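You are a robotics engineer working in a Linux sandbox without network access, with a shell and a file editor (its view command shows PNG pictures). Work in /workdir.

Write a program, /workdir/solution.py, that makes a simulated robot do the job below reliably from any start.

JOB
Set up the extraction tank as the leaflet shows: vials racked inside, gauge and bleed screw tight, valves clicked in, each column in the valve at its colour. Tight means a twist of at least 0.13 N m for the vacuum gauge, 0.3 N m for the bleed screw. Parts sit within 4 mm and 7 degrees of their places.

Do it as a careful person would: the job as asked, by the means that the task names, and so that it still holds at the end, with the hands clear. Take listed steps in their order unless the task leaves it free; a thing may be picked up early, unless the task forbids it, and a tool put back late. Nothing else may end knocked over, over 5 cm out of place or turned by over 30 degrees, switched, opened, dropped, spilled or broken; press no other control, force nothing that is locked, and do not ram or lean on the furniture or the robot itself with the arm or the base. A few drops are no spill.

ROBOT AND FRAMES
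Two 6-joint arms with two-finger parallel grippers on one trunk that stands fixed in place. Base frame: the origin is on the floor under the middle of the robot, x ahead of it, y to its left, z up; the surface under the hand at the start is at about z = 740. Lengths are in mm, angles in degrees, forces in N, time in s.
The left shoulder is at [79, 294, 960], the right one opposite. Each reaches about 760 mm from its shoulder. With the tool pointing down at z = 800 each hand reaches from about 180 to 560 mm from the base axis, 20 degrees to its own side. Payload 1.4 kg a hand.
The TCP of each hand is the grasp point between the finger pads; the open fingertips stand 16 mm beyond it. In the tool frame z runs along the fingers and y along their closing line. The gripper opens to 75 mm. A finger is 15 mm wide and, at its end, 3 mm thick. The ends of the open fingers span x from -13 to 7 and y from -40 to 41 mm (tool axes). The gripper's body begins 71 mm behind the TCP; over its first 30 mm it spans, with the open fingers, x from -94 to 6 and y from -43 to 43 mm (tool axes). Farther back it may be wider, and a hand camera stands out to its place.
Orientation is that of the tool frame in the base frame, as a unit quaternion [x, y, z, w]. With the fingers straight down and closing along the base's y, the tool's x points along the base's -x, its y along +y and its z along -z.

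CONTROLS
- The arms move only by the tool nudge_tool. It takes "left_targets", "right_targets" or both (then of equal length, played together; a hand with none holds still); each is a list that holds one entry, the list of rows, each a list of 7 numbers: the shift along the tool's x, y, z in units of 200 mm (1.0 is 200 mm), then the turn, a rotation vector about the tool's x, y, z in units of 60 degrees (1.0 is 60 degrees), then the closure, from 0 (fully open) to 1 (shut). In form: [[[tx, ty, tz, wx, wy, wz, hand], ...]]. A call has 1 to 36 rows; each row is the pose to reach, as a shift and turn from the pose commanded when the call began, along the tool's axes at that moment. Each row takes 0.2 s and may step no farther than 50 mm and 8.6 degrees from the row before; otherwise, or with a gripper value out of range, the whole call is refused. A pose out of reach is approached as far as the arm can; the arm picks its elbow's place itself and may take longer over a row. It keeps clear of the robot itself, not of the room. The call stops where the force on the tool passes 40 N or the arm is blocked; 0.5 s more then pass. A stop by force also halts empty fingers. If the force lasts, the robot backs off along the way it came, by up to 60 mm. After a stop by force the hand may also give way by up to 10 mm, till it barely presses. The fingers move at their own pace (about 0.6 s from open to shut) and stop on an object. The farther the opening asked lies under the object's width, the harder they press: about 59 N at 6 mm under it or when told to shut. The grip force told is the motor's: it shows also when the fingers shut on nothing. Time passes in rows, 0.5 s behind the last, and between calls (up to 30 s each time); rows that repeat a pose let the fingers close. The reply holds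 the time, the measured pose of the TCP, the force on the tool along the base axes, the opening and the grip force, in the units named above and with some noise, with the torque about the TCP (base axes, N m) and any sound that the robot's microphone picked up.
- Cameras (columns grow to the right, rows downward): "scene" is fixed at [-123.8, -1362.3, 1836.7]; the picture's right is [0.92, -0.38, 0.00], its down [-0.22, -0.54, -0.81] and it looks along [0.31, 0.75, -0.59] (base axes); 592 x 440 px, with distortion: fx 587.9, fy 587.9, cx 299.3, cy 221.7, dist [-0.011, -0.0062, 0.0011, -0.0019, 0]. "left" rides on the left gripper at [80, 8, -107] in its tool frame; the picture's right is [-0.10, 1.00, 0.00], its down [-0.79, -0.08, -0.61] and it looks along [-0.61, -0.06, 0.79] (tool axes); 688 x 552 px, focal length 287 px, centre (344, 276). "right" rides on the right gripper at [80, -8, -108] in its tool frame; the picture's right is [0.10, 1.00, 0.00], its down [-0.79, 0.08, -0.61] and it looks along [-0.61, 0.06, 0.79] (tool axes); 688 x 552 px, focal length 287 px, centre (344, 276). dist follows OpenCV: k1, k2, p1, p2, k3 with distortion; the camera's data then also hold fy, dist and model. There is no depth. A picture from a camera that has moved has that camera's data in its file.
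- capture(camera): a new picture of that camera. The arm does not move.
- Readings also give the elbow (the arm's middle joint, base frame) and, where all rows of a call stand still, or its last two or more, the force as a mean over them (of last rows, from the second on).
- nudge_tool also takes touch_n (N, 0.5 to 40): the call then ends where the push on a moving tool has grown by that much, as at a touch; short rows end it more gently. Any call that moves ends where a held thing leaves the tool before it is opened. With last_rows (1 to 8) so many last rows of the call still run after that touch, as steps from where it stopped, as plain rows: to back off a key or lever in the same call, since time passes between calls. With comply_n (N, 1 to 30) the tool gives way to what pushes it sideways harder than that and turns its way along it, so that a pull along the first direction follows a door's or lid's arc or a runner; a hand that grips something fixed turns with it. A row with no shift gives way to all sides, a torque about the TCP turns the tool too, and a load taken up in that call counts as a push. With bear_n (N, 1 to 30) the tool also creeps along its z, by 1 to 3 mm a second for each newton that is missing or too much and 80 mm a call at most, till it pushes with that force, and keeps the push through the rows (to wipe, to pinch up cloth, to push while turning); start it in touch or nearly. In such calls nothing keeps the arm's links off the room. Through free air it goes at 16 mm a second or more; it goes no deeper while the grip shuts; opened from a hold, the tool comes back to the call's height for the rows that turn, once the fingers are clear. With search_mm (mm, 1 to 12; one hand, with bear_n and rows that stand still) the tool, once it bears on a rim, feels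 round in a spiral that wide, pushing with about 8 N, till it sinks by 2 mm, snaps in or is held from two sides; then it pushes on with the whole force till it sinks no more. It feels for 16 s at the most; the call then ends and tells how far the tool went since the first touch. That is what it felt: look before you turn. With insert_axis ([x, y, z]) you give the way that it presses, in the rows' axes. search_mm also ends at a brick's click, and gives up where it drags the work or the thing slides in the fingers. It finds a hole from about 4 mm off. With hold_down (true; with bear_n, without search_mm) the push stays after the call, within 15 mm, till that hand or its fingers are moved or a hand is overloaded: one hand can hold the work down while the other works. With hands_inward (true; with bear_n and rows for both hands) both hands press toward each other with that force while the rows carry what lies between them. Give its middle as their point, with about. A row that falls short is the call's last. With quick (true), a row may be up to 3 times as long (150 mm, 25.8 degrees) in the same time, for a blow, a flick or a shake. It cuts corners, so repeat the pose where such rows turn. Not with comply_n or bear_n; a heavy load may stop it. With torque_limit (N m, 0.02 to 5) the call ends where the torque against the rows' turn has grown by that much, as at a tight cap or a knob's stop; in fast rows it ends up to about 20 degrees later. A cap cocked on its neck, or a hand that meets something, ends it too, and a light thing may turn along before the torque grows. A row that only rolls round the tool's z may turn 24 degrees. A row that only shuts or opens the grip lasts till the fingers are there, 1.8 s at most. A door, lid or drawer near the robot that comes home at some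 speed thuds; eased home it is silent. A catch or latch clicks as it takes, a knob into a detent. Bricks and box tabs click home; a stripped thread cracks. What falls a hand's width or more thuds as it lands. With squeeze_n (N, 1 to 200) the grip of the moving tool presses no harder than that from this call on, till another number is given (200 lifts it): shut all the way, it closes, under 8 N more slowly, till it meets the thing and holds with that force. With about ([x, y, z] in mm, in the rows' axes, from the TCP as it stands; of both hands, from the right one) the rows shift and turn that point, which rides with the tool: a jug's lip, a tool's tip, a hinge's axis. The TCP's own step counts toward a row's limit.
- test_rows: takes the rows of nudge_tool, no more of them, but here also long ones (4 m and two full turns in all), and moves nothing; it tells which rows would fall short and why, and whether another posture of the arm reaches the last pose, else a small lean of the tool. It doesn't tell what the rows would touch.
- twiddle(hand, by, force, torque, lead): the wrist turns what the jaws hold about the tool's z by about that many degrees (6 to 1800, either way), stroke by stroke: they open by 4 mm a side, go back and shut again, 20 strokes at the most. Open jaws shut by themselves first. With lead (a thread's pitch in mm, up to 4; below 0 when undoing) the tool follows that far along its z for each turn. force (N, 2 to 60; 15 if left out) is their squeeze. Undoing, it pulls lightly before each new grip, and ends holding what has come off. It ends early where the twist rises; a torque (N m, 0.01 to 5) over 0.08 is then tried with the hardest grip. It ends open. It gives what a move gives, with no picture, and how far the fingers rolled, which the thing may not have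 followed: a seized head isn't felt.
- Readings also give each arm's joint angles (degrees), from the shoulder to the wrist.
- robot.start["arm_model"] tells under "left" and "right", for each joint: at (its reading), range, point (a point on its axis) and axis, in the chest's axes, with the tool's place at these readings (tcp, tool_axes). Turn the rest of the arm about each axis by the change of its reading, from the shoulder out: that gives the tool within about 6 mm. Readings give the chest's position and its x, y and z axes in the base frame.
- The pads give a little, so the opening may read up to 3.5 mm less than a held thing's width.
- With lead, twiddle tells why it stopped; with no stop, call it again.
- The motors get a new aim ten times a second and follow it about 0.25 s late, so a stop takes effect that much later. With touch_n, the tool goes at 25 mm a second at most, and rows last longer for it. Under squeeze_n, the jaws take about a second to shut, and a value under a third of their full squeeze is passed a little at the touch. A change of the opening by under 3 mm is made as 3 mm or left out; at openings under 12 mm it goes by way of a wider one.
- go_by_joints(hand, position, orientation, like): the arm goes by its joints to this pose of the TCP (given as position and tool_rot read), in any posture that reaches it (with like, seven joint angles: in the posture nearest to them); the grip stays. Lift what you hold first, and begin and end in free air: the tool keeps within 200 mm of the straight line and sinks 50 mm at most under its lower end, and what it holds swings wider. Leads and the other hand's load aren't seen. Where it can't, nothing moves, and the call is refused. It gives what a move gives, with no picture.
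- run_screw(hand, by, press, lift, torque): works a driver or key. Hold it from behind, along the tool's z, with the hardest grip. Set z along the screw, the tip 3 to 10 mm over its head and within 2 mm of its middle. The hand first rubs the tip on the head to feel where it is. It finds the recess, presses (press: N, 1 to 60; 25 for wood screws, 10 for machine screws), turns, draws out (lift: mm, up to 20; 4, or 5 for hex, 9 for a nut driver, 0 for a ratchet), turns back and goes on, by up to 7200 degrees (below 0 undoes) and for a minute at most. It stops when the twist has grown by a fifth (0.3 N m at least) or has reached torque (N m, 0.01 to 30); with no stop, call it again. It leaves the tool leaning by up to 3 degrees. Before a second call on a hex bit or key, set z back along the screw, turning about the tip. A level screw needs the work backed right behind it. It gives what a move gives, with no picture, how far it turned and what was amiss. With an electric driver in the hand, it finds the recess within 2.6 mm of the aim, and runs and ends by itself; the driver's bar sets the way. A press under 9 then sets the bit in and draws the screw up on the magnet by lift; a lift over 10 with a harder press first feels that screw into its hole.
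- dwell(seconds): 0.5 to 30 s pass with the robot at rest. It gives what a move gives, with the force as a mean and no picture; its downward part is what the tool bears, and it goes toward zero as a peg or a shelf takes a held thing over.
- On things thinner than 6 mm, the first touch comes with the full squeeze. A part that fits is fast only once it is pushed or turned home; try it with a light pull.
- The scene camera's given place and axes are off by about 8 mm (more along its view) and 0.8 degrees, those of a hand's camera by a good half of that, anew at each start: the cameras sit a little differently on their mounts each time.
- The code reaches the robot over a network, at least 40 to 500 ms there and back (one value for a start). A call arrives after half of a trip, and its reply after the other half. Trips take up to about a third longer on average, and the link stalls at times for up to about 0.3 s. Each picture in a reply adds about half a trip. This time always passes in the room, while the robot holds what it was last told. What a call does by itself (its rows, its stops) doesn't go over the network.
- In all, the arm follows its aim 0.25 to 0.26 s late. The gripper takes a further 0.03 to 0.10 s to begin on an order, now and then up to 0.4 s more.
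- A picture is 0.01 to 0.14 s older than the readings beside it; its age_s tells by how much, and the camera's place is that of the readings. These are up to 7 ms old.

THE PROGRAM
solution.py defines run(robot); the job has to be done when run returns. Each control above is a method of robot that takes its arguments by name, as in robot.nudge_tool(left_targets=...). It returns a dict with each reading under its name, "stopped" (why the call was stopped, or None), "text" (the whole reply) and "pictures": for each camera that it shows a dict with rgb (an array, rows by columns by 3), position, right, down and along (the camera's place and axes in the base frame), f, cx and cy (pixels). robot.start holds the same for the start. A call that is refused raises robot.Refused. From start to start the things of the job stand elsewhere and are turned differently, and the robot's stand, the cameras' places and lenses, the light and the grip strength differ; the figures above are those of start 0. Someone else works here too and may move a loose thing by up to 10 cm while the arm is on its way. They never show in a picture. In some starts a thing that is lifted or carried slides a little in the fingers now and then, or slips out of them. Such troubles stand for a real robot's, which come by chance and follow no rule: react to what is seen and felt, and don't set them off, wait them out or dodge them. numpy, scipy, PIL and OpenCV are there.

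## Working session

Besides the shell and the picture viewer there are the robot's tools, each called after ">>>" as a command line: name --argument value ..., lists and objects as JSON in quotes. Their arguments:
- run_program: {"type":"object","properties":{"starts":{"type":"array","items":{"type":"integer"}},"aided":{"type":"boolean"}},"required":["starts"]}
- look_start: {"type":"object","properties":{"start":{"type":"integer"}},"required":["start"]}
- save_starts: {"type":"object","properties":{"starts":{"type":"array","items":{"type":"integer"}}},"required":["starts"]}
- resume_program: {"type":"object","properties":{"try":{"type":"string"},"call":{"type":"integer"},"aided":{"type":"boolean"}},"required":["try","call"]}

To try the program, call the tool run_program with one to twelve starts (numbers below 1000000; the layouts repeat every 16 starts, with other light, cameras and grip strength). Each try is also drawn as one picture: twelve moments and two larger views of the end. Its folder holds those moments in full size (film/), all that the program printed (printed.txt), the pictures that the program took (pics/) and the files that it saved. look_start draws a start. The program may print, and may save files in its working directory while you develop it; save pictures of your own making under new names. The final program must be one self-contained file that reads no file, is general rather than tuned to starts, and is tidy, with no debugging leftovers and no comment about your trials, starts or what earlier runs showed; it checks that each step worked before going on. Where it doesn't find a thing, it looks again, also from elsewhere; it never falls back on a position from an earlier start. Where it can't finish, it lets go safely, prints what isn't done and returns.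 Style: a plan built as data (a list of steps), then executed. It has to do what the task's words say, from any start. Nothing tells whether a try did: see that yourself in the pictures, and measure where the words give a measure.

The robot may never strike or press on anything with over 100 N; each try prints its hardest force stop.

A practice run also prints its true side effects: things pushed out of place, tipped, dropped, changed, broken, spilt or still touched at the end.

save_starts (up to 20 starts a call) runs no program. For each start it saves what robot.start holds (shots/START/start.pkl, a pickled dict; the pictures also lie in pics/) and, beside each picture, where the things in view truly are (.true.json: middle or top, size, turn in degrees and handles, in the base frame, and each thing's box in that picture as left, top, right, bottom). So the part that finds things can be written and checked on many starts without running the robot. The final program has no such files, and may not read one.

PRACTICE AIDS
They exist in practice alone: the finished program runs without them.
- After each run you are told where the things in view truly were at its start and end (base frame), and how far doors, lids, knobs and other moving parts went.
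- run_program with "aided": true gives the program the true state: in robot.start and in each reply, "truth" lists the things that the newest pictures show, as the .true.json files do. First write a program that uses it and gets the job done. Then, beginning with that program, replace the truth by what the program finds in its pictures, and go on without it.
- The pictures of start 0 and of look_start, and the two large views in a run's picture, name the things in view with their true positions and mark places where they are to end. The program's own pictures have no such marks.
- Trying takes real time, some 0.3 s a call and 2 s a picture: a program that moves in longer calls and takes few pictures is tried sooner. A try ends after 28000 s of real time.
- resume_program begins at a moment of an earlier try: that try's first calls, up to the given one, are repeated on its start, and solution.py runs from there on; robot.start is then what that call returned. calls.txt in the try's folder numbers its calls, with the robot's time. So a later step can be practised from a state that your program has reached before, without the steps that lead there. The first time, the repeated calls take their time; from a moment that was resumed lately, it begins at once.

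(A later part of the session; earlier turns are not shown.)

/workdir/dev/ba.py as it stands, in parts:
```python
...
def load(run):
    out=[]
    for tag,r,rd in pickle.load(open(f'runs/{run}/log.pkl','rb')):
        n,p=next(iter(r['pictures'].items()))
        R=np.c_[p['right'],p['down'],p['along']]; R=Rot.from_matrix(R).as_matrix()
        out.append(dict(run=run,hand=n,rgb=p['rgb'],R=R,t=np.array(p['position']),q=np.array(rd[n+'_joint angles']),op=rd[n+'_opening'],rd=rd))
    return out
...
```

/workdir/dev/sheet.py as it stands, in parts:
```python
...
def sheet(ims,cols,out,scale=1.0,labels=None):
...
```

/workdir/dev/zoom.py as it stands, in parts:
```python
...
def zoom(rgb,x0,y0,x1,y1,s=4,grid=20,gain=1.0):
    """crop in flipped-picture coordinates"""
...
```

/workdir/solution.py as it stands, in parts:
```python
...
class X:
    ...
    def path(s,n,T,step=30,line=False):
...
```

```bash
cd /workdir && ls -la . src dev runs v | head -120
```

```text
.:
total 56
drwxr-xr-x  9 agent agent  4096 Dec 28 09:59 .
drwxr-xr-x 22 root  root   4096 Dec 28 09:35 ..
drwxr-xr-x  2 agent agent  4096 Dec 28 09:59 dev
drwxr-xr-x  2 agent agent  4096 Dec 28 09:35 pics
drwxr-xr-x 15 agent agent  4096 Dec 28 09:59 runs
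drwxr-xr-x 18 agent agent  4096 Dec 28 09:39 shots
-rw-r--r--  1 agent agent 14864 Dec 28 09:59 solution.py
drwxr-xr-x  2 agent agent  4096 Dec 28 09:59 src
drwxr-xr-x  3 agent agent  4096 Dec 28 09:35 start0
drwxr-xr-x  2 agent agent  4096 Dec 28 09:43 v

dev:
total 84988
drwxr-xr-x 2 agent agent     4096 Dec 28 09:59 .
drwxr-xr-x 9 agent agent     4096 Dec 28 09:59 ..
-rw-r--r-- 1 agent agent      772 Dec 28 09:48 ba.py
-rw-r--r-- 1 agent agent 43501263 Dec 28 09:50 ba0.pkl
-rw-r--r-- 1 agent agent 43464347 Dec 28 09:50 ba0b.pkl
-rw-r--r-- 1 agent agent     4764 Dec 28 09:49 ba2.py
-rw-r--r-- 1 agent agent     2317 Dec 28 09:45 base0.py
-rw-r--r-- 1 agent agent     2219 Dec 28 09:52 base1.py
-rw-r--r-- 1 agent agent     1986 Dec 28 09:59 exp_head.py
-rw-r--r-- 1 agent agent     2110 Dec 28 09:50 fitk.py
-rw-r--r-- 1 agent agent     2471 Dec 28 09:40 kin.py
-rw-r--r-- 1 agent agent     3407 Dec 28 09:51 pick.py
-rw-r--r-- 1 agent agent      833 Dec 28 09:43 sheet.py
-rw-r--r-- 1 agent agent     1062 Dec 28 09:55 stiff.py
-rw-r--r-- 1 agent agent      652 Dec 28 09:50 zoom.py

runs:
total 60
drwxr-xr-x 15 agent agent 4096 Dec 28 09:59 .
drwxr-xr-x  9 agent agent 4096 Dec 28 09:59 ..
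drwxr-xr-x  4 agent agent 4096 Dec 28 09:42 002_start0
drwxr-xr-x  4 agent agent 4096 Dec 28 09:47 003_start0
drwxr-xr-x  4 agent agent 4096 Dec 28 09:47 003_start10
drwxr-xr-x  4 agent agent 4096 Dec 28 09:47 003_start2
drwxr-xr-x  4 agent agent 4096 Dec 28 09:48 003_start4
drwxr-xr-x  4 agent agent 4096 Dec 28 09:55 004_start0
drwxr-xr-x  4 agent agent 4096 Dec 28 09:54 004_start10
drwxr-xr-x  4 agent agent 4096 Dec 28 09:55 004_start2
drwxr-xr-x  4 agent agent 4096 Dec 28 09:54 004_start3
drwxr-xr-x  4 agent agent 4096 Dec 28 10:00 005_start0
drwxr-xr-x  4 agent agent 4096 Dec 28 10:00 005_start13
drwxr-xr-x  4 agent agent 4096 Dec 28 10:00 005_start3
drwxr-xr-x  4 agent agent 4096 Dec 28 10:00 005_start6

src:
total 20
drwxr-xr-x 2 agent agent  4096 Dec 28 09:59 .
drwxr-xr-x 9 agent agent  4096 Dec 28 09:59 ..
-rw-r--r-- 1 agent agent 10580 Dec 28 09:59 a_motion.py

v:
total 33088
drwxr-xr-x 2 agent agent    4096 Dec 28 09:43 .
drwxr-xr-x 9 agent agent    4096 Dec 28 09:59 ..
-rw-r--r-- 1 agent agent 3427452 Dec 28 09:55 a.png
-rw-r--r-- 1 agent agent 3684127 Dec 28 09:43 b.png
-rw-r--r-- 1 agent agent 3389407 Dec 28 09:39 hand0.png
-rw-r--r-- 1 agent agent 3431029 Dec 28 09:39 hand1.png
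-rw-r--r-- 1 agent agent 3120099 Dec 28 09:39 hand2.png
-rw-r--r-- 1 agent agent 3283966 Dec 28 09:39 hand3.png
-rw-r--r-- 1 agent agent 3367569 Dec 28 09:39 scene0.png
-rw-r--r-- 1 agent agent 3504430 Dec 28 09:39 scene1.png
-rw-r--r-- 1 agent agent 3289870 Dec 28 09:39 scene2.png
-rw-r--r-- 1 agent agent 3356961 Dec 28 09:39 scene3.png
```

```bash
cd /workdir && cat src/a_motion.py && cat dev/exp_head.py && cat dev/sheet.py && cat dev/zoom.py
```

```text
import numpy as np
import cv2
from scipy.spatial.transform import Rotation

UP = np.array([0.0, 0.0, 1.0])
BENCH = 740.0
JOINTS = [0, 1, 3, 4, 5, 6]
SPRINGS = np.array([80.0, 80.0, 80.0, 10.0, 10.0, 10.0])     # N m per radian
DEAD_BAND = np.radians([0.3, 0.8, 0.55, 0.5, 0.2, 0.45])     # first guess, refined while moving
LINK_MASSES = [1.5, 1.0, 0.45, 0.4, 0.7]
FULL_OPENING = 75.0


class Trouble(Exception):
    """A step did not work as it should."""


# ---------------------------------------------------------------- geometry

def unit(v):
    v = np.asarray(v, float)
    return v / np.maximum(np.linalg.norm(v, axis=-1, keepdims=True), 1e-12)


def norm(v):
    return float(np.linalg.norm(v))


def turn(v):
    return cv2.Rodrigues(np.asarray(v, float))[0]


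def turn_of(R):
    return Rotation.from_matrix(R).as_rotvec()


def frame(p=(0, 0, 0), R=np.eye(3)):
    T = np.eye(4)
    T[:3, :3], T[:3, 3] = R, p
    return T


def inverse(T):
    return frame(-T[:3, :3].T @ T[:3, 3], T[:3, :3].T)


def apply(T, points):
    return np.asarray(points, float) @ T[:3, :3].T + T[:3, 3]


def shifted(T, d):
    return frame(T[:3, 3] + d, T[:3, :3])


def blend(A, B, s):
    return frame(A[:3, 3] + s * (B[:3, 3] - A[:3, 3]),
                 turn(s * turn_of(B[:3, :3] @ A[:3, :3].T)) @ A[:3, :3])


def gap(A, B):
    """Distance in mm and angle in degrees between two frames."""
    return norm(A[:3, 3] - B[:3, 3]), np.degrees(norm(turn_of(A[:3, :3] @ B[:3, :3].T)))


def spin(degrees):
    return turn([0, 0, np.radians(degrees)])


def heading(v):
    return float(np.degrees(np.arctan2(v[1], v[0])))


def wrap(degrees, period=360.0):
    return (degrees + period / 2) % period - period / 2


def tool(p, yaw=0.0, pitch=0.0):
    """Tool frame that faces along yaw; pitch 0 points down, 90 points level. The pads stay upright."""
    return frame(p, spin(yaw) @ turn([0, -np.radians(pitch), 0]) @ np.diag([-1.0, 1.0, -1.0]))


# ---------------------------------------------------------------- arms

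class Chain:
    """Kinematics of one arm."""

    def __init__(self, model, chest):
        self.at = np.radians(np.array(model["at"])[JOINTS])
        self.low, self.high = np.radians(np.array(model["range"])[JOINTS]).T
        self.points = np.array(model["point"])[JOINTS] + chest
        self.axes = unit(np.array(model["axis"])[JOINTS])
        axes = Rotation.from_matrix(np.array(model["tool_axes"]).T).as_matrix()
        self.home = frame(np.array(model["tcp"]) + chest, axes)

    def forward(self, q):
        """The tool frame, and a point on and the direction of each joint's axis."""
        R, t = np.eye(3), np.zeros(3)
        points, axes = np.empty((6, 3)), np.empty((6, 3))
        for j in range(6):
            points[j], axes[j] = R @ self.points[j] + t, R @ self.axes[j]
            R = R @ turn(self.axes[j] * (q[j] - self.at[j]))
            t = points[j] - R @ self.points[j]
        return frame(t, R) @ self.home, points, axes

    def jacobian(self, q):
        T, points, axes = self.forward(q)
        return np.vstack([np.cross(axes, T[:3, 3] - points).T, axes.T])

    def solve(self, T, q, margin=0.0):
        """Joint angles for a tool frame, starting from q; None if it is out of reach."""
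        low, high = self.low + margin, self.high - margin
        before = np.inf
        for count in range(40):
            now, points, axes = self.forward(q)
            error = np.r_[T[:3, 3] - now[:3, 3], 200 * cv2.Rodrigues(T[:3, :3] @ now[:3, :3].T)[0][:, 0]]
            size = norm(error)
            if size < 0.02:
                return q
            if count > 8 and size > 0.97 * before:
                return None
            before = size
            J = np.vstack([np.cross(axes, now[:3, 3] - points).T, 200 * axes.T])
            step = np.linalg.solve(J.T @ J + (1 + size) * np.eye(6), J.T @ error)
            q = np.clip(q + step * min(1.0, 0.6 / np.abs(step).max()), low, high)
        return None

    def guess(self, T):
        """A posture with the elbow up, from which to solve for a tool frame."""
        wrist = apply(T, [-44, 0, -170]) - self.points[0]
        side = self.axes[0, 2]
        bearing = heading(wrist)
        roll = wrap(heading(T[:3, 1]) - 90 - bearing)
        return np.radians([side * bearing, 35, 75, 45, 90, -side * np.clip(roll, -110, 110)])

    def weight_torques(self, q):
        T, points, axes = self.forward(q)
        centres = np.array([(points[1] + points[2]) / 2, (points[2] + points[3]) / 2,
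                            (points[3] + points[4]) / 2, points[4], points[5] + 30 * T[:3, 2]])
        moments = np.array(LINK_MASSES)[:, None] * centres
        torques = np.zeros(6)
        for j in range(1, 6):
            lever = moments[j - 1:].sum(0) - sum(LINK_MASSES[j - 1:]) * points[j]
            torques[j] = -9.81e-3 * (lever[1] * axes[j, 0] - lever[0] * axes[j, 1])
        return torques


class Drive:
    """Moves one arm by joint paths and makes up for its soft, sticky joints."""

    def __init__(self, name, start):
        self.name = name
        self.chain = Chain(start["arm_model"][name], np.array([0.0, 0.0, round(start["chest position"][2])]))
        self.closure = 1 - start[name + "_opening"] / FULL_OPENING
        self.read(start)
        self.lag = np.stack([np.zeros(6), DEAD_BAND], 1)          # per joint: bias and half dead band
        self.lag_cov = np.array([np.diag([0.01 ** 2, (0.4 * w) ** 2]) for w in DEAD_BAND])
        self.anchor()

    def read(self, reply):
        name = self.name
        self.told = frame(reply[name + "_position"], Rotation.from_quat(reply[name + "_tool_rot"]).as_matrix())
        rough = np.radians(np.array(reply[name + "_joint angles"])[JOINTS])
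        T = self.chain.forward(rough)[0]
        J = self.chain.jacobian(rough) * np.array([10, 10, 10, 1e3, 1e3, 1e3])[:, None]
        error = np.r_[10 * (self.told[:3, 3] - T[:3, 3]), 1e3 * turn_of(self.told[:3, :3] @ T[:3, :3].T)]
        self.q = rough + np.linalg.solve(J.T @ J + 1e6 * np.eye(6), J.T @ error)
        self.opening = reply[name + "_opening"]
        self.grip_force = reply[name + "_grip_force"]
        self.force = np.array(reply[name + "_contact_force"])
        self.torque = np.array(reply[name + "_ft_torque"])

    def anchor(self):
        """Takes the command to be where the arm is, after a call that moved it by itself."""
        self.aim = self.q.copy()
        self.way = np.zeros(6)
        self.lag[:, 0] = 0
        self.unsettle(0.015)

    def unsettle(self, radians):
        self.lag_cov[:, 0, 0] += radians ** 2

    def aims(self, path, wrench=None):
        """Commanded joint angles that make the arm follow a path while it pushes with a wrench."""
        out, way, mark = [], self.way.copy(), self.q.copy()
        for k, q in enumerate(path):
            moving = np.abs(q - mark) > np.radians(0.04)
            way[moving] = np.sign(q - mark)[moving]
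            mark[moving] = q[moving]
            aim = q + self.lag[:, 0] + self.lag[:, 1] * way
            if wrench is not None:
                aim = aim + self.chain.jacobian(q).T @ (wrench[k] * [1e-3, 1e-3, 1e-3, 1, 1, 1]) / SPRINGS
            out.append(np.clip(aim, self.chain.low + 0.004, self.chain.high - 0.004))
        return out, way

    def learn(self, before):
        """Updates the friction model from where a move through free air has ended."""
        travel = np.abs(self.q - before).max()
        for j in range(6):
            P = self.lag_cov[j] + np.diag([(0.0012 + 0.012 * min(travel, 1.0)) ** 2, 0.0003 ** 2])
            h = np.array([1.0, self.way[j]])
            gain = P @ h / (h @ P @ h + 0.0006 ** 2)
            self.lag[j] += gain * (self.aim[j] - self.q[j] - h @ self.lag[j])
            self.lag[j, 1] = np.clip(self.lag[j, 1], 0.2 * DEAD_BAND[j], 2.5 * DEAD_BAND[j])
            self.lag_cov[j] = P - np.outer(gain, h @ P)

    def row(self, origin, aim):
        T = origin @ self.chain.forward(aim)[0]
        return [float(v) for v in np.r_[T[:3, 3] / 200, np.degrees(turn_of(T[:3, :3])) / 60, self.closure]]


class Body:
    """Both arms, and the calls that move them."""

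    def __init__(self, robot):
        self.robot = robot
        self.drives = {name: Drive(name, robot.start) for name in ("left", "right")}
        self.heard = ""

    def take(self, reply):
        for drive in self.drives.values():
            drive.read(reply)
        self.heard = reply["text"]
        return reply

    def send(self, aims, **options):
        """Plays commanded joint paths of equal length; says whether they ran to their end."""
        drives = [self.drives[name] for name in aims]
        rows = {drive.name: [] for drive in drives}
        last = {drive.name: drive.aim for drive in drives}
        for k in range(len(aims[drives[0].name])):
            steps = [gap(d.chain.forward(last[d.name])[0], d.chain.forward(aims[d.name][k])[0]) for d in drives]
            parts = int(max(max(mm / 44, degrees / 7.6) for mm, degrees in steps)) + 1
            for name in rows:
                rows[name] += [last[name] + (aims[name][k] - last[name]) * (i + 1) / parts for i in range(parts)]
                last[name] = aims[name][k]
        heard = ""
        for first in range(0, len(rows[drives[0].name]), 36):
            targets = {}
            for drive in drives:
                origin = inverse(drive.chain.forward(drive.aim)[0])
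                batch = rows[drive.name][first:first + 36]
                targets[drive.name + "_targets"] = [[drive.row(origin, aim) for aim in batch]]
                drive.aim = batch[-1]
            reply = self.take(self.robot.nudge_tool(**targets, **options))
            self.heard = heard = heard + reply["text"]
            if reply["stopped"] or "reach" in reply["text"]:
                for drive in drives:
                    drive.anchor()
                return False
        return True

    def follow(self, paths, wrenches=None, free=True, **options):
        """Moves along joint paths (one per arm, one entry per row)."""
        count = max(len(path) for path in paths.values())
        aims, before = {}, {}
        for name, path in paths.items():
            drive = self.drives[name]
            before[name] = drive.q
            aims[name], drive.way = drive.aims(path, (wrenches or {}).get(name))
            aims[name] += [aims[name][-1]] * (count - len(path))
        done = self.send(aims, **options)
        if done and free:
            for name in paths:
                self.drives[name].learn(before[name])
        return done

import pickle, time
np.set_printoptions(precision=2,suppress=True,linewidth=170)
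LOG=open('log.txt','w'); PICS=[]
def say(*a): print(*a,file=LOG,flush=True)
def which(robot):
    S={0:-123.8,1:343.5,2:180.3,3:-171.7,4:141.2,5:171.1,6:-85.6,7:166.2,8:221.7,9:230.7,10:51.,11:19.2,12:-40.2,13:57.6,14:71.9,15:260.1}
    return min(S,key=lambda k:abs(S[k]-robot.start['pictures']['scene']['position'][0]))
class X:
    def __init__(s,robot): s.b=Body(robot); s.robot=robot; s.last=robot.start; t=s.b.take
    def path(s,n,T,step=30,line=False):
        d=s.b.drives[n]; A=d.chain.forward(d.q)[0]; mm,dg=gap(A,T); k=int(max(mm/step,dg/7))+1
        if line:
            out=[];q=d.q
            for i in range(k):
                q=d.chain.solve(blend(A,T,(i+1)/k),q); out.append(q)
            return out
        q=d.chain.solve(T,d.chain.guess(T))
        if q is None: raise Trouble('unreachable %s %s'%(n,T[:3,3]))
        return [d.q+(q-d.q)*(i+1)/k for i in range(k)]
    def go(s,tag='',step=30,line=True,free=True,wrench=None,**T):
        P={n:s.path(n,t,step,line) for n,t in T.items()}
        W={n:[np.array(wrench,float)]*len(P[n]) for n in T} if wrench is not None else None
        ok=s.b.follow(P,W,free)
        for n,t in T.items():
            d=s.b.drives[n]; say(tag,n[0],t[:3,3].round(),'err',d.told[:3,3]-t[:3,3],np.degrees(d.q-P[n][-1]),'F',d.force,'' if ok else s.b.heard)
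    def grip(s,rows=3,opts={},**w):
        for n,v in w.items(): s.b.drives[n].closure=1-v/75
        s.b.send({n:[s.b.drives[n].aim]*rows for n in w},**opts)
        say('grip',{n:(s.b.drives[n].opening,s.b.drives[n].grip_force) for n in w})
    def snap(s,n,tag=''):
        r=s.robot.capture(camera=n); d=s.b.drives[n]
        PICS.append(dict(tag=tag,hand=n,pic=r['pictures'][n],q=d.q.copy(),opening=d.opening,truth=r.get('truth'),qs={k:v.q.copy() for k,v in s.b.drives.items()},way=d.way.copy()))
    def save(s): pickle.dump(dict(start=s.robot.start,pics=PICS),open('pics.pkl','wb'))
import cv2,numpy as np,sys
def sheet(ims,cols,out,scale=1.0,labels=None):
    ims=[cv2.resize(np.ascontiguousarray(i),None,fx=scale,fy=scale,interpolation=cv2.INTER_CUBIC if scale>1 else cv2.INTER_AREA) for i in ims]
    h=max(i.shape[0] for i in ims); w=max(i.shape[1] for i in ims)
    rows=(len(ims)+cols-1)//cols
    S=np.zeros((rows*h,cols*w,3),np.uint8)
    for k,i in enumerate(ims):
        y,x=k//cols*h,k%cols*w
        S[y:y+i.shape[0],x:x+i.shape[1]]=i
        if labels: cv2.putText(S,str(labels[k]),(x+4,y+16),0,.55,(0,255,255),2)
    cv2.imwrite(out,S)
if __name__=='__main__':
    out,cols,scale=sys.argv[1],int(sys.argv[2]),float(sys.argv[3])
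    fs=sys.argv[4:]
    sheet([cv2.imread(f)[::-1,::-1] if ('left' in f or 'right' in f) else cv2.imread(f) for f in fs],cols,out,scale,[f.split('/')[-1][:-4] for f in fs])
import cv2,numpy as np
def zoom(rgb,x0,y0,x1,y1,s=4,grid=20,gain=1.0):
    """crop in flipped-picture coordinates"""
    im=cv2.resize(np.ascontiguousarray(rgb[::-1,::-1,::-1][y0:y1,x0:x1]),None,fx=s,fy=s,interpolation=cv2.INTER_CUBIC)
    im=np.clip(im*gain,0,255).astype(np.uint8)
    if grid:
        for x in range((x0//grid+1)*grid,x1,grid):
            X=int((x-x0+.5)*s); cv2.line(im,(X,0),(X,6),(0,255,255)); cv2.putText(im,str(x),(X-12,18),0,.35,(0,255,255))
        for y in range((y0//grid+1)*grid,y1,grid):
            Y=int((y-y0+.5)*s); cv2.line(im,(0,Y),(6,Y),(0,255,255)); cv2.putText(im,str(y),(8,Y+4),0,.35,(0,255,255))
    return im
```

```bash
cd /workdir && python3 -c "
import pickle,sys,numpy as np
sys.path.insert(0,'dev')
from sheet import sheet
for r,o in (('005_start3','a'),('005_start6','b')):
    D=pickle.load(open('runs/%s/pics.pkl'%r,'rb'))
    P=D['pics']
    print([p['tag'] for p in P])
    sheet([p['pic']['rgb'][::-1,::-1,::-1] for p in P],3,'v/%s.png'%o,0.95,[p['tag'] for p in P])
"; sed -n '/^def run/,$p' solution.py
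```

```text
['', '', '', '', '', '']
['', '', '', '', '', '', '', '', '', '']
def run(robot):
    x=X(robot); k=which(robot); D=x.b.drives
    try:
        if k==13:
            x.grip(left=40,right=40)
            x.go(left=tool([491,-31,900],0,35),right=tool([473,-283,900],0,35))
            x.go(left=tool([491,-31,824],0,35),right=tool([473,-283,824],0,35),step=10)
            x.grip(left=0,right=0); x.snap('left'); x.snap('right')
            P={n:D[n].told.copy() for n in D}
            for i in range(1,7):
                x.go('drag',wrench=[-10,0,0,0,0,0],free=False,step=5,**{n:shifted(P[n],[-11*i,0,0]) for n in D})
            x.snap('left'); x.snap('right')
            x.go(free=False,**{n:D[n].told for n in D}); x.grip(left=40,right=40)
            x.go(**{n:shifted(D[n].told,[0,0,70]) for n in D})
        if k==3:
            x.grip(right=0,left=20)
            x.go(right=tool([330,-10,950],105,50),left=tool([440,110,900],0,0),line=False)
            for yaw,g in ((-17,20),(-60,20),(30,20),(73,20),(73,75),(73,0)):
                x.grip(left=g)
                x.go(left=tool([450,80,900],yaw,0),line=False); x.snap('right')
        if k==0:
            x.grip(left=0,right=0)
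            rng=np.random.default_rng(0)
            for i in range(5):
                T={'left':tool([380,150,900]+rng.uniform(-1,1,3)*[80,80,30],rng.uniform(-50,30),rng.uniform(0,40)),'right':tool([380,-300,900]+rng.uniform(-1,1,3)*[80,80,30],rng.uniform(-30,50),rng.uniform(0,40))}
                x.go('far',**T); x.go('fix',**T); x.go('fix',**T)
                T={n:shifted(t,np.r_[rng.uniform(-3,3,2),0]) for n,t in T.items()}
                x.go('small',**T); x.go('fix',**T)
                T={n:shifted(t,[0,0,-20]) for n,t in T.items()}
                x.go('down',step=5,**T)
        if k==6:
            x.grip(left=0,right=0)
            for l,r in (((300,24,800,-20,0),(440,-350,850,0,20)),((290,24,790,0,35),(430,-440,790,0,35)),((350,210,800,20,0),(470,-440,800,0,0)),((520,200,850,0,30),(330,-320,850,0,0)),((420,100,830,20,30),(330,-370,830,60,40))):
                x.go(left=tool([l[0],l[1],880],*l[3:]),right=tool([r[0],r[1],880],*r[3:]))
                x.go(left=tool(l[:3],*l[3:]),right=tool(r[:3],*r[3:])); x.snap('left'); x.snap('right')
                x.go(**{n:shifted(D[n].told,[0,0,890-D[n].told[2,3]]) for n in D})
    finally: x.save()
```

View /workdir/v/a.png

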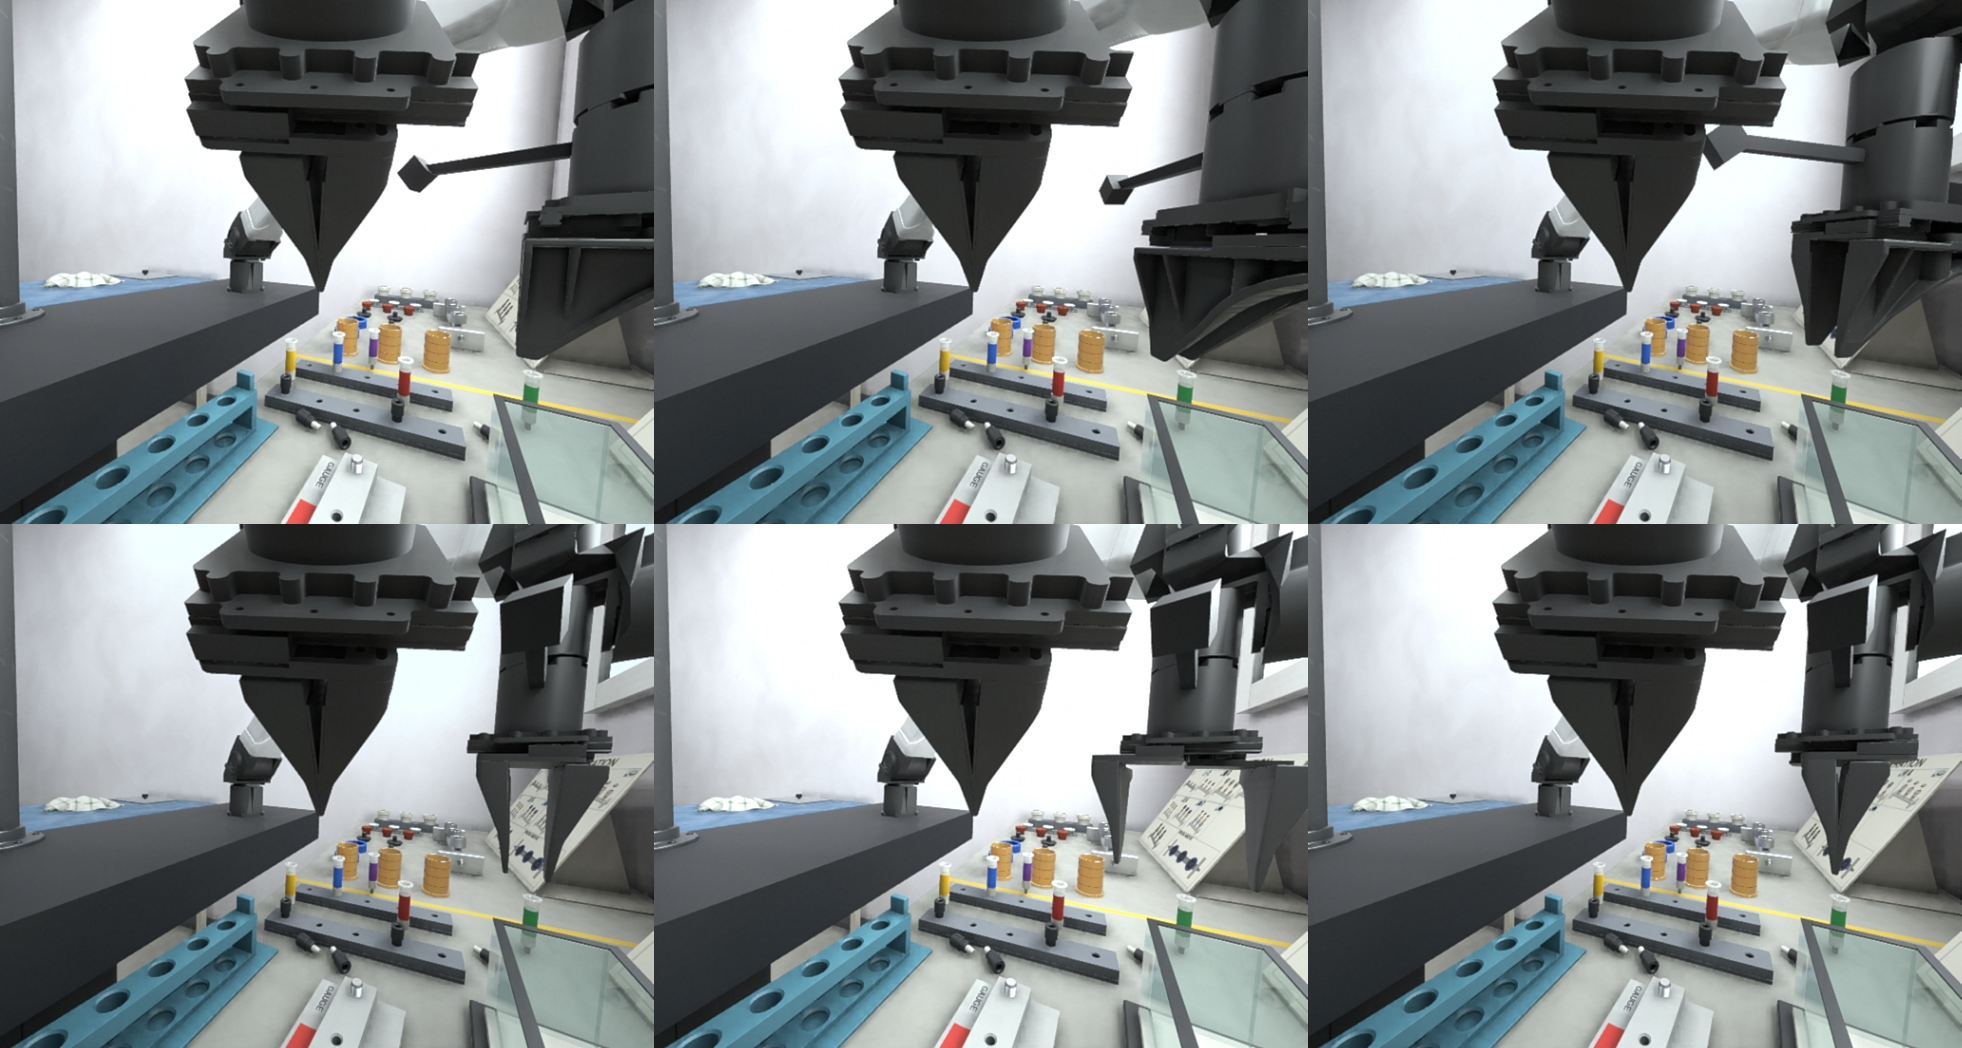

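View /workdir/v/b.png

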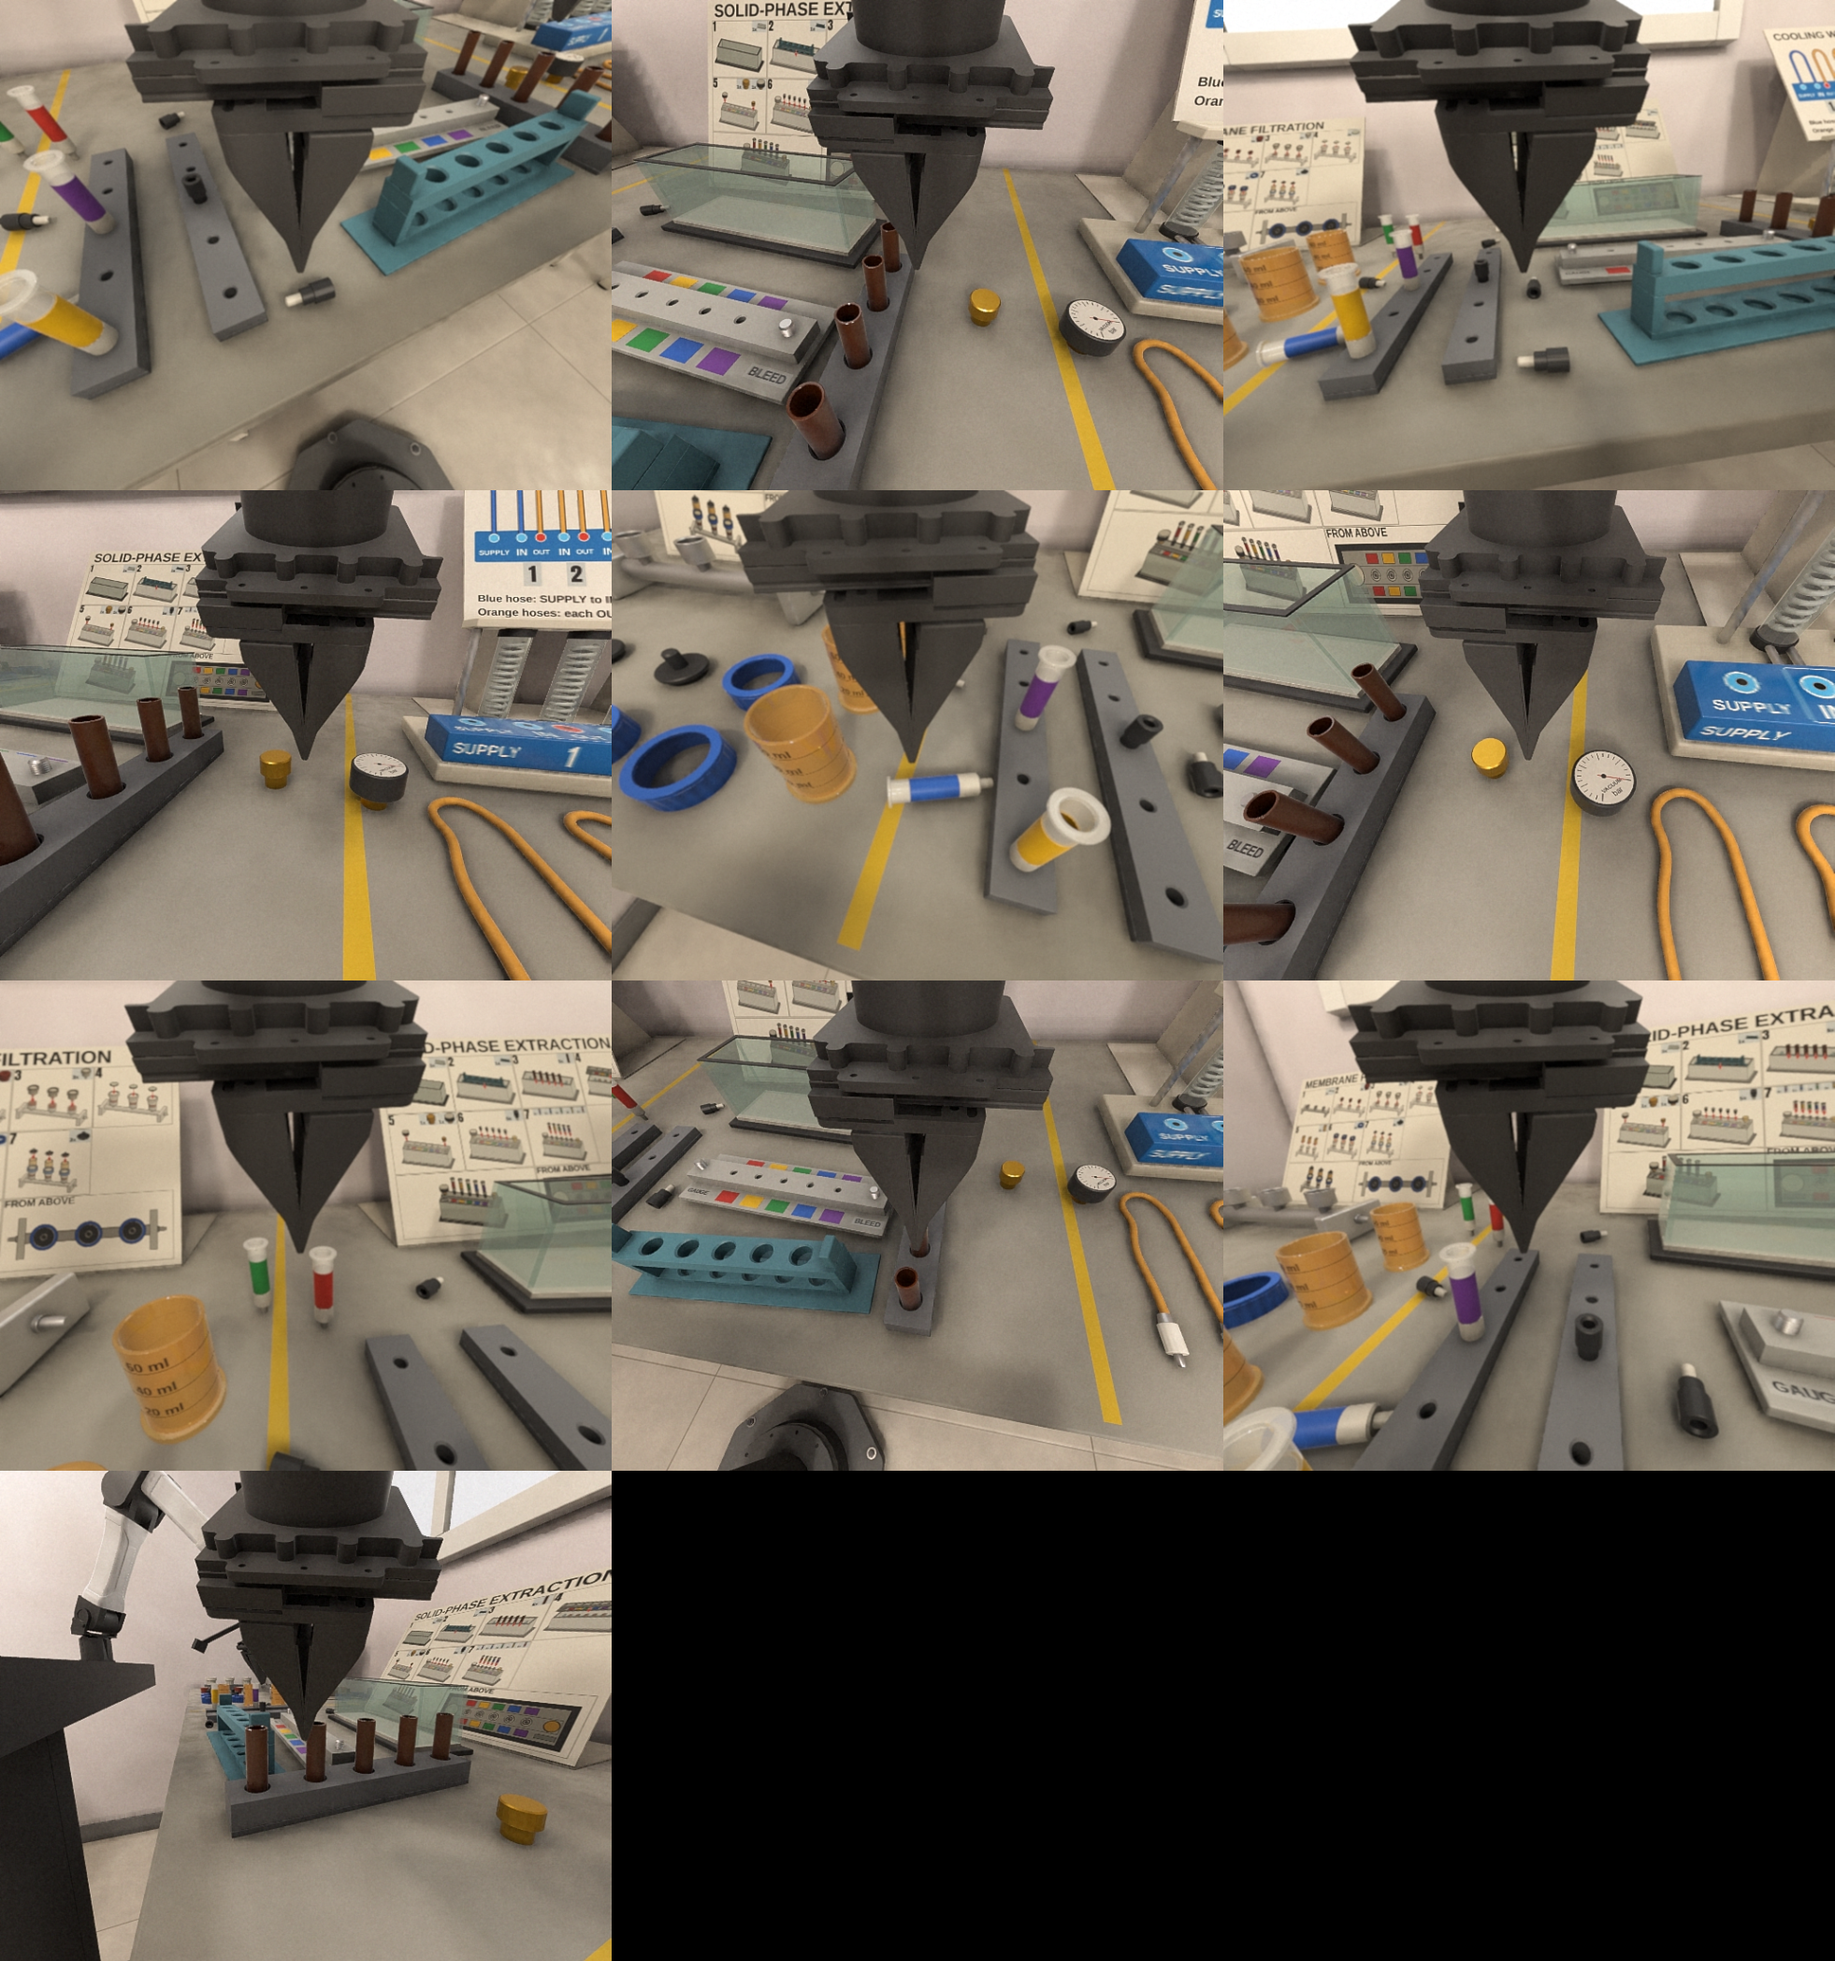

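```bash
cd /workdir && python3 -c "
import pickle,sys,numpy as np
sys.path.insert(0,'dev')
from sheet import sheet
from zoom import zoom
P=pickle.load(open('runs/005_start6/pics.pkl','rb'))['pics']
g=lambda k,x,y,r=60,s=4: zoom(P[k]['pic']['rgb'],max(x-r,0),max(y-r,0),x+r,y+r,s,0,1.25)
ims=[g(2,360,405),g(2,140,345),g(2,90,380),g(0,350,330),g(4,365,335),g(4,505,380),g(6,350,340),g(8,535,470),g(8,410,400),g(3,310,315),g(3,425,325),g(9,587,390),g(1,230,470),g(3,105,300),g(8,130,490),g(1,195,370)]
sheet(ims,4,'v/a.png')
"; python3 - <<'E'
import json,glob
for s in range(16):
    T={}
    for f in glob.glob(f'/workdir/shots/{s}/pics/*.true.json'):
        d=json.load(open(f))
        for t in (d if isinstance(d,list) else d.get('things',d)):
            T[t['name']]=t
    if s==0:
        for k in list(T)[:40]: print(k,{a:b for a,b in T[k].items() if a not in('name','box')})
E
```

```text
vacuum tank {'centre': [592.0, -125.0, 788.0], 'size': [284.0, 100.0, 96.0], 'yaw': -94.0, 'tilt': 0, 'foot_top_z': [740.0, 835.0]}
vial rack {'centre': [350.0, -142.0, 775.0], 'size': [242.0, 60.0, 70.0], 'yaw': -93.0, 'tilt': 0, 'foot_top_z': [740.0, 810.0]}
tank lid {'centre': [470.0, -125.0, 758.0], 'size': [260.0, 78.0, 37.0], 'yaw': -93.0, 'tilt': 0, 'foot_top_z': [740.0, 777.0]}
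collection vial {'centre': [530.0, -339.0, 778.0], 'size': [16.0, 16.0, 66.0], 'yaw': -90.0, 'tilt': 0, 'foot_top_z': [745.0, 811.0]}
extraction column {'centre': [392.0, 139.0, 781.0], 'size': [19.0, 19.0, 70.0], 'yaw': -89.0, 'tilt': 0, 'foot_top_z': [746.0, 816.0]}
vacuum gauge {'centre': [487.0, -488.0, 756.0], 'size': [40.0, 40.0, 33.0], 'yaw': -168.0, 'tilt': 0, 'foot_top_z': [740.0, 773.0]}
bleed screw {'centre': [508.0, -401.0, 753.0], 'size': [26.0, 26.0, 26.0], 'yaw': 106.0, 'tilt': 0, 'foot_top_z': [740.0, 766.0]}
flow valve {'centre': [279.0, -4.0, 747.0], 'size': [14.0, 14.0, 32.0], 'yaw': 172.0, 'tilt': 90, 'foot_top_z': [740.0, 754.0]}
```

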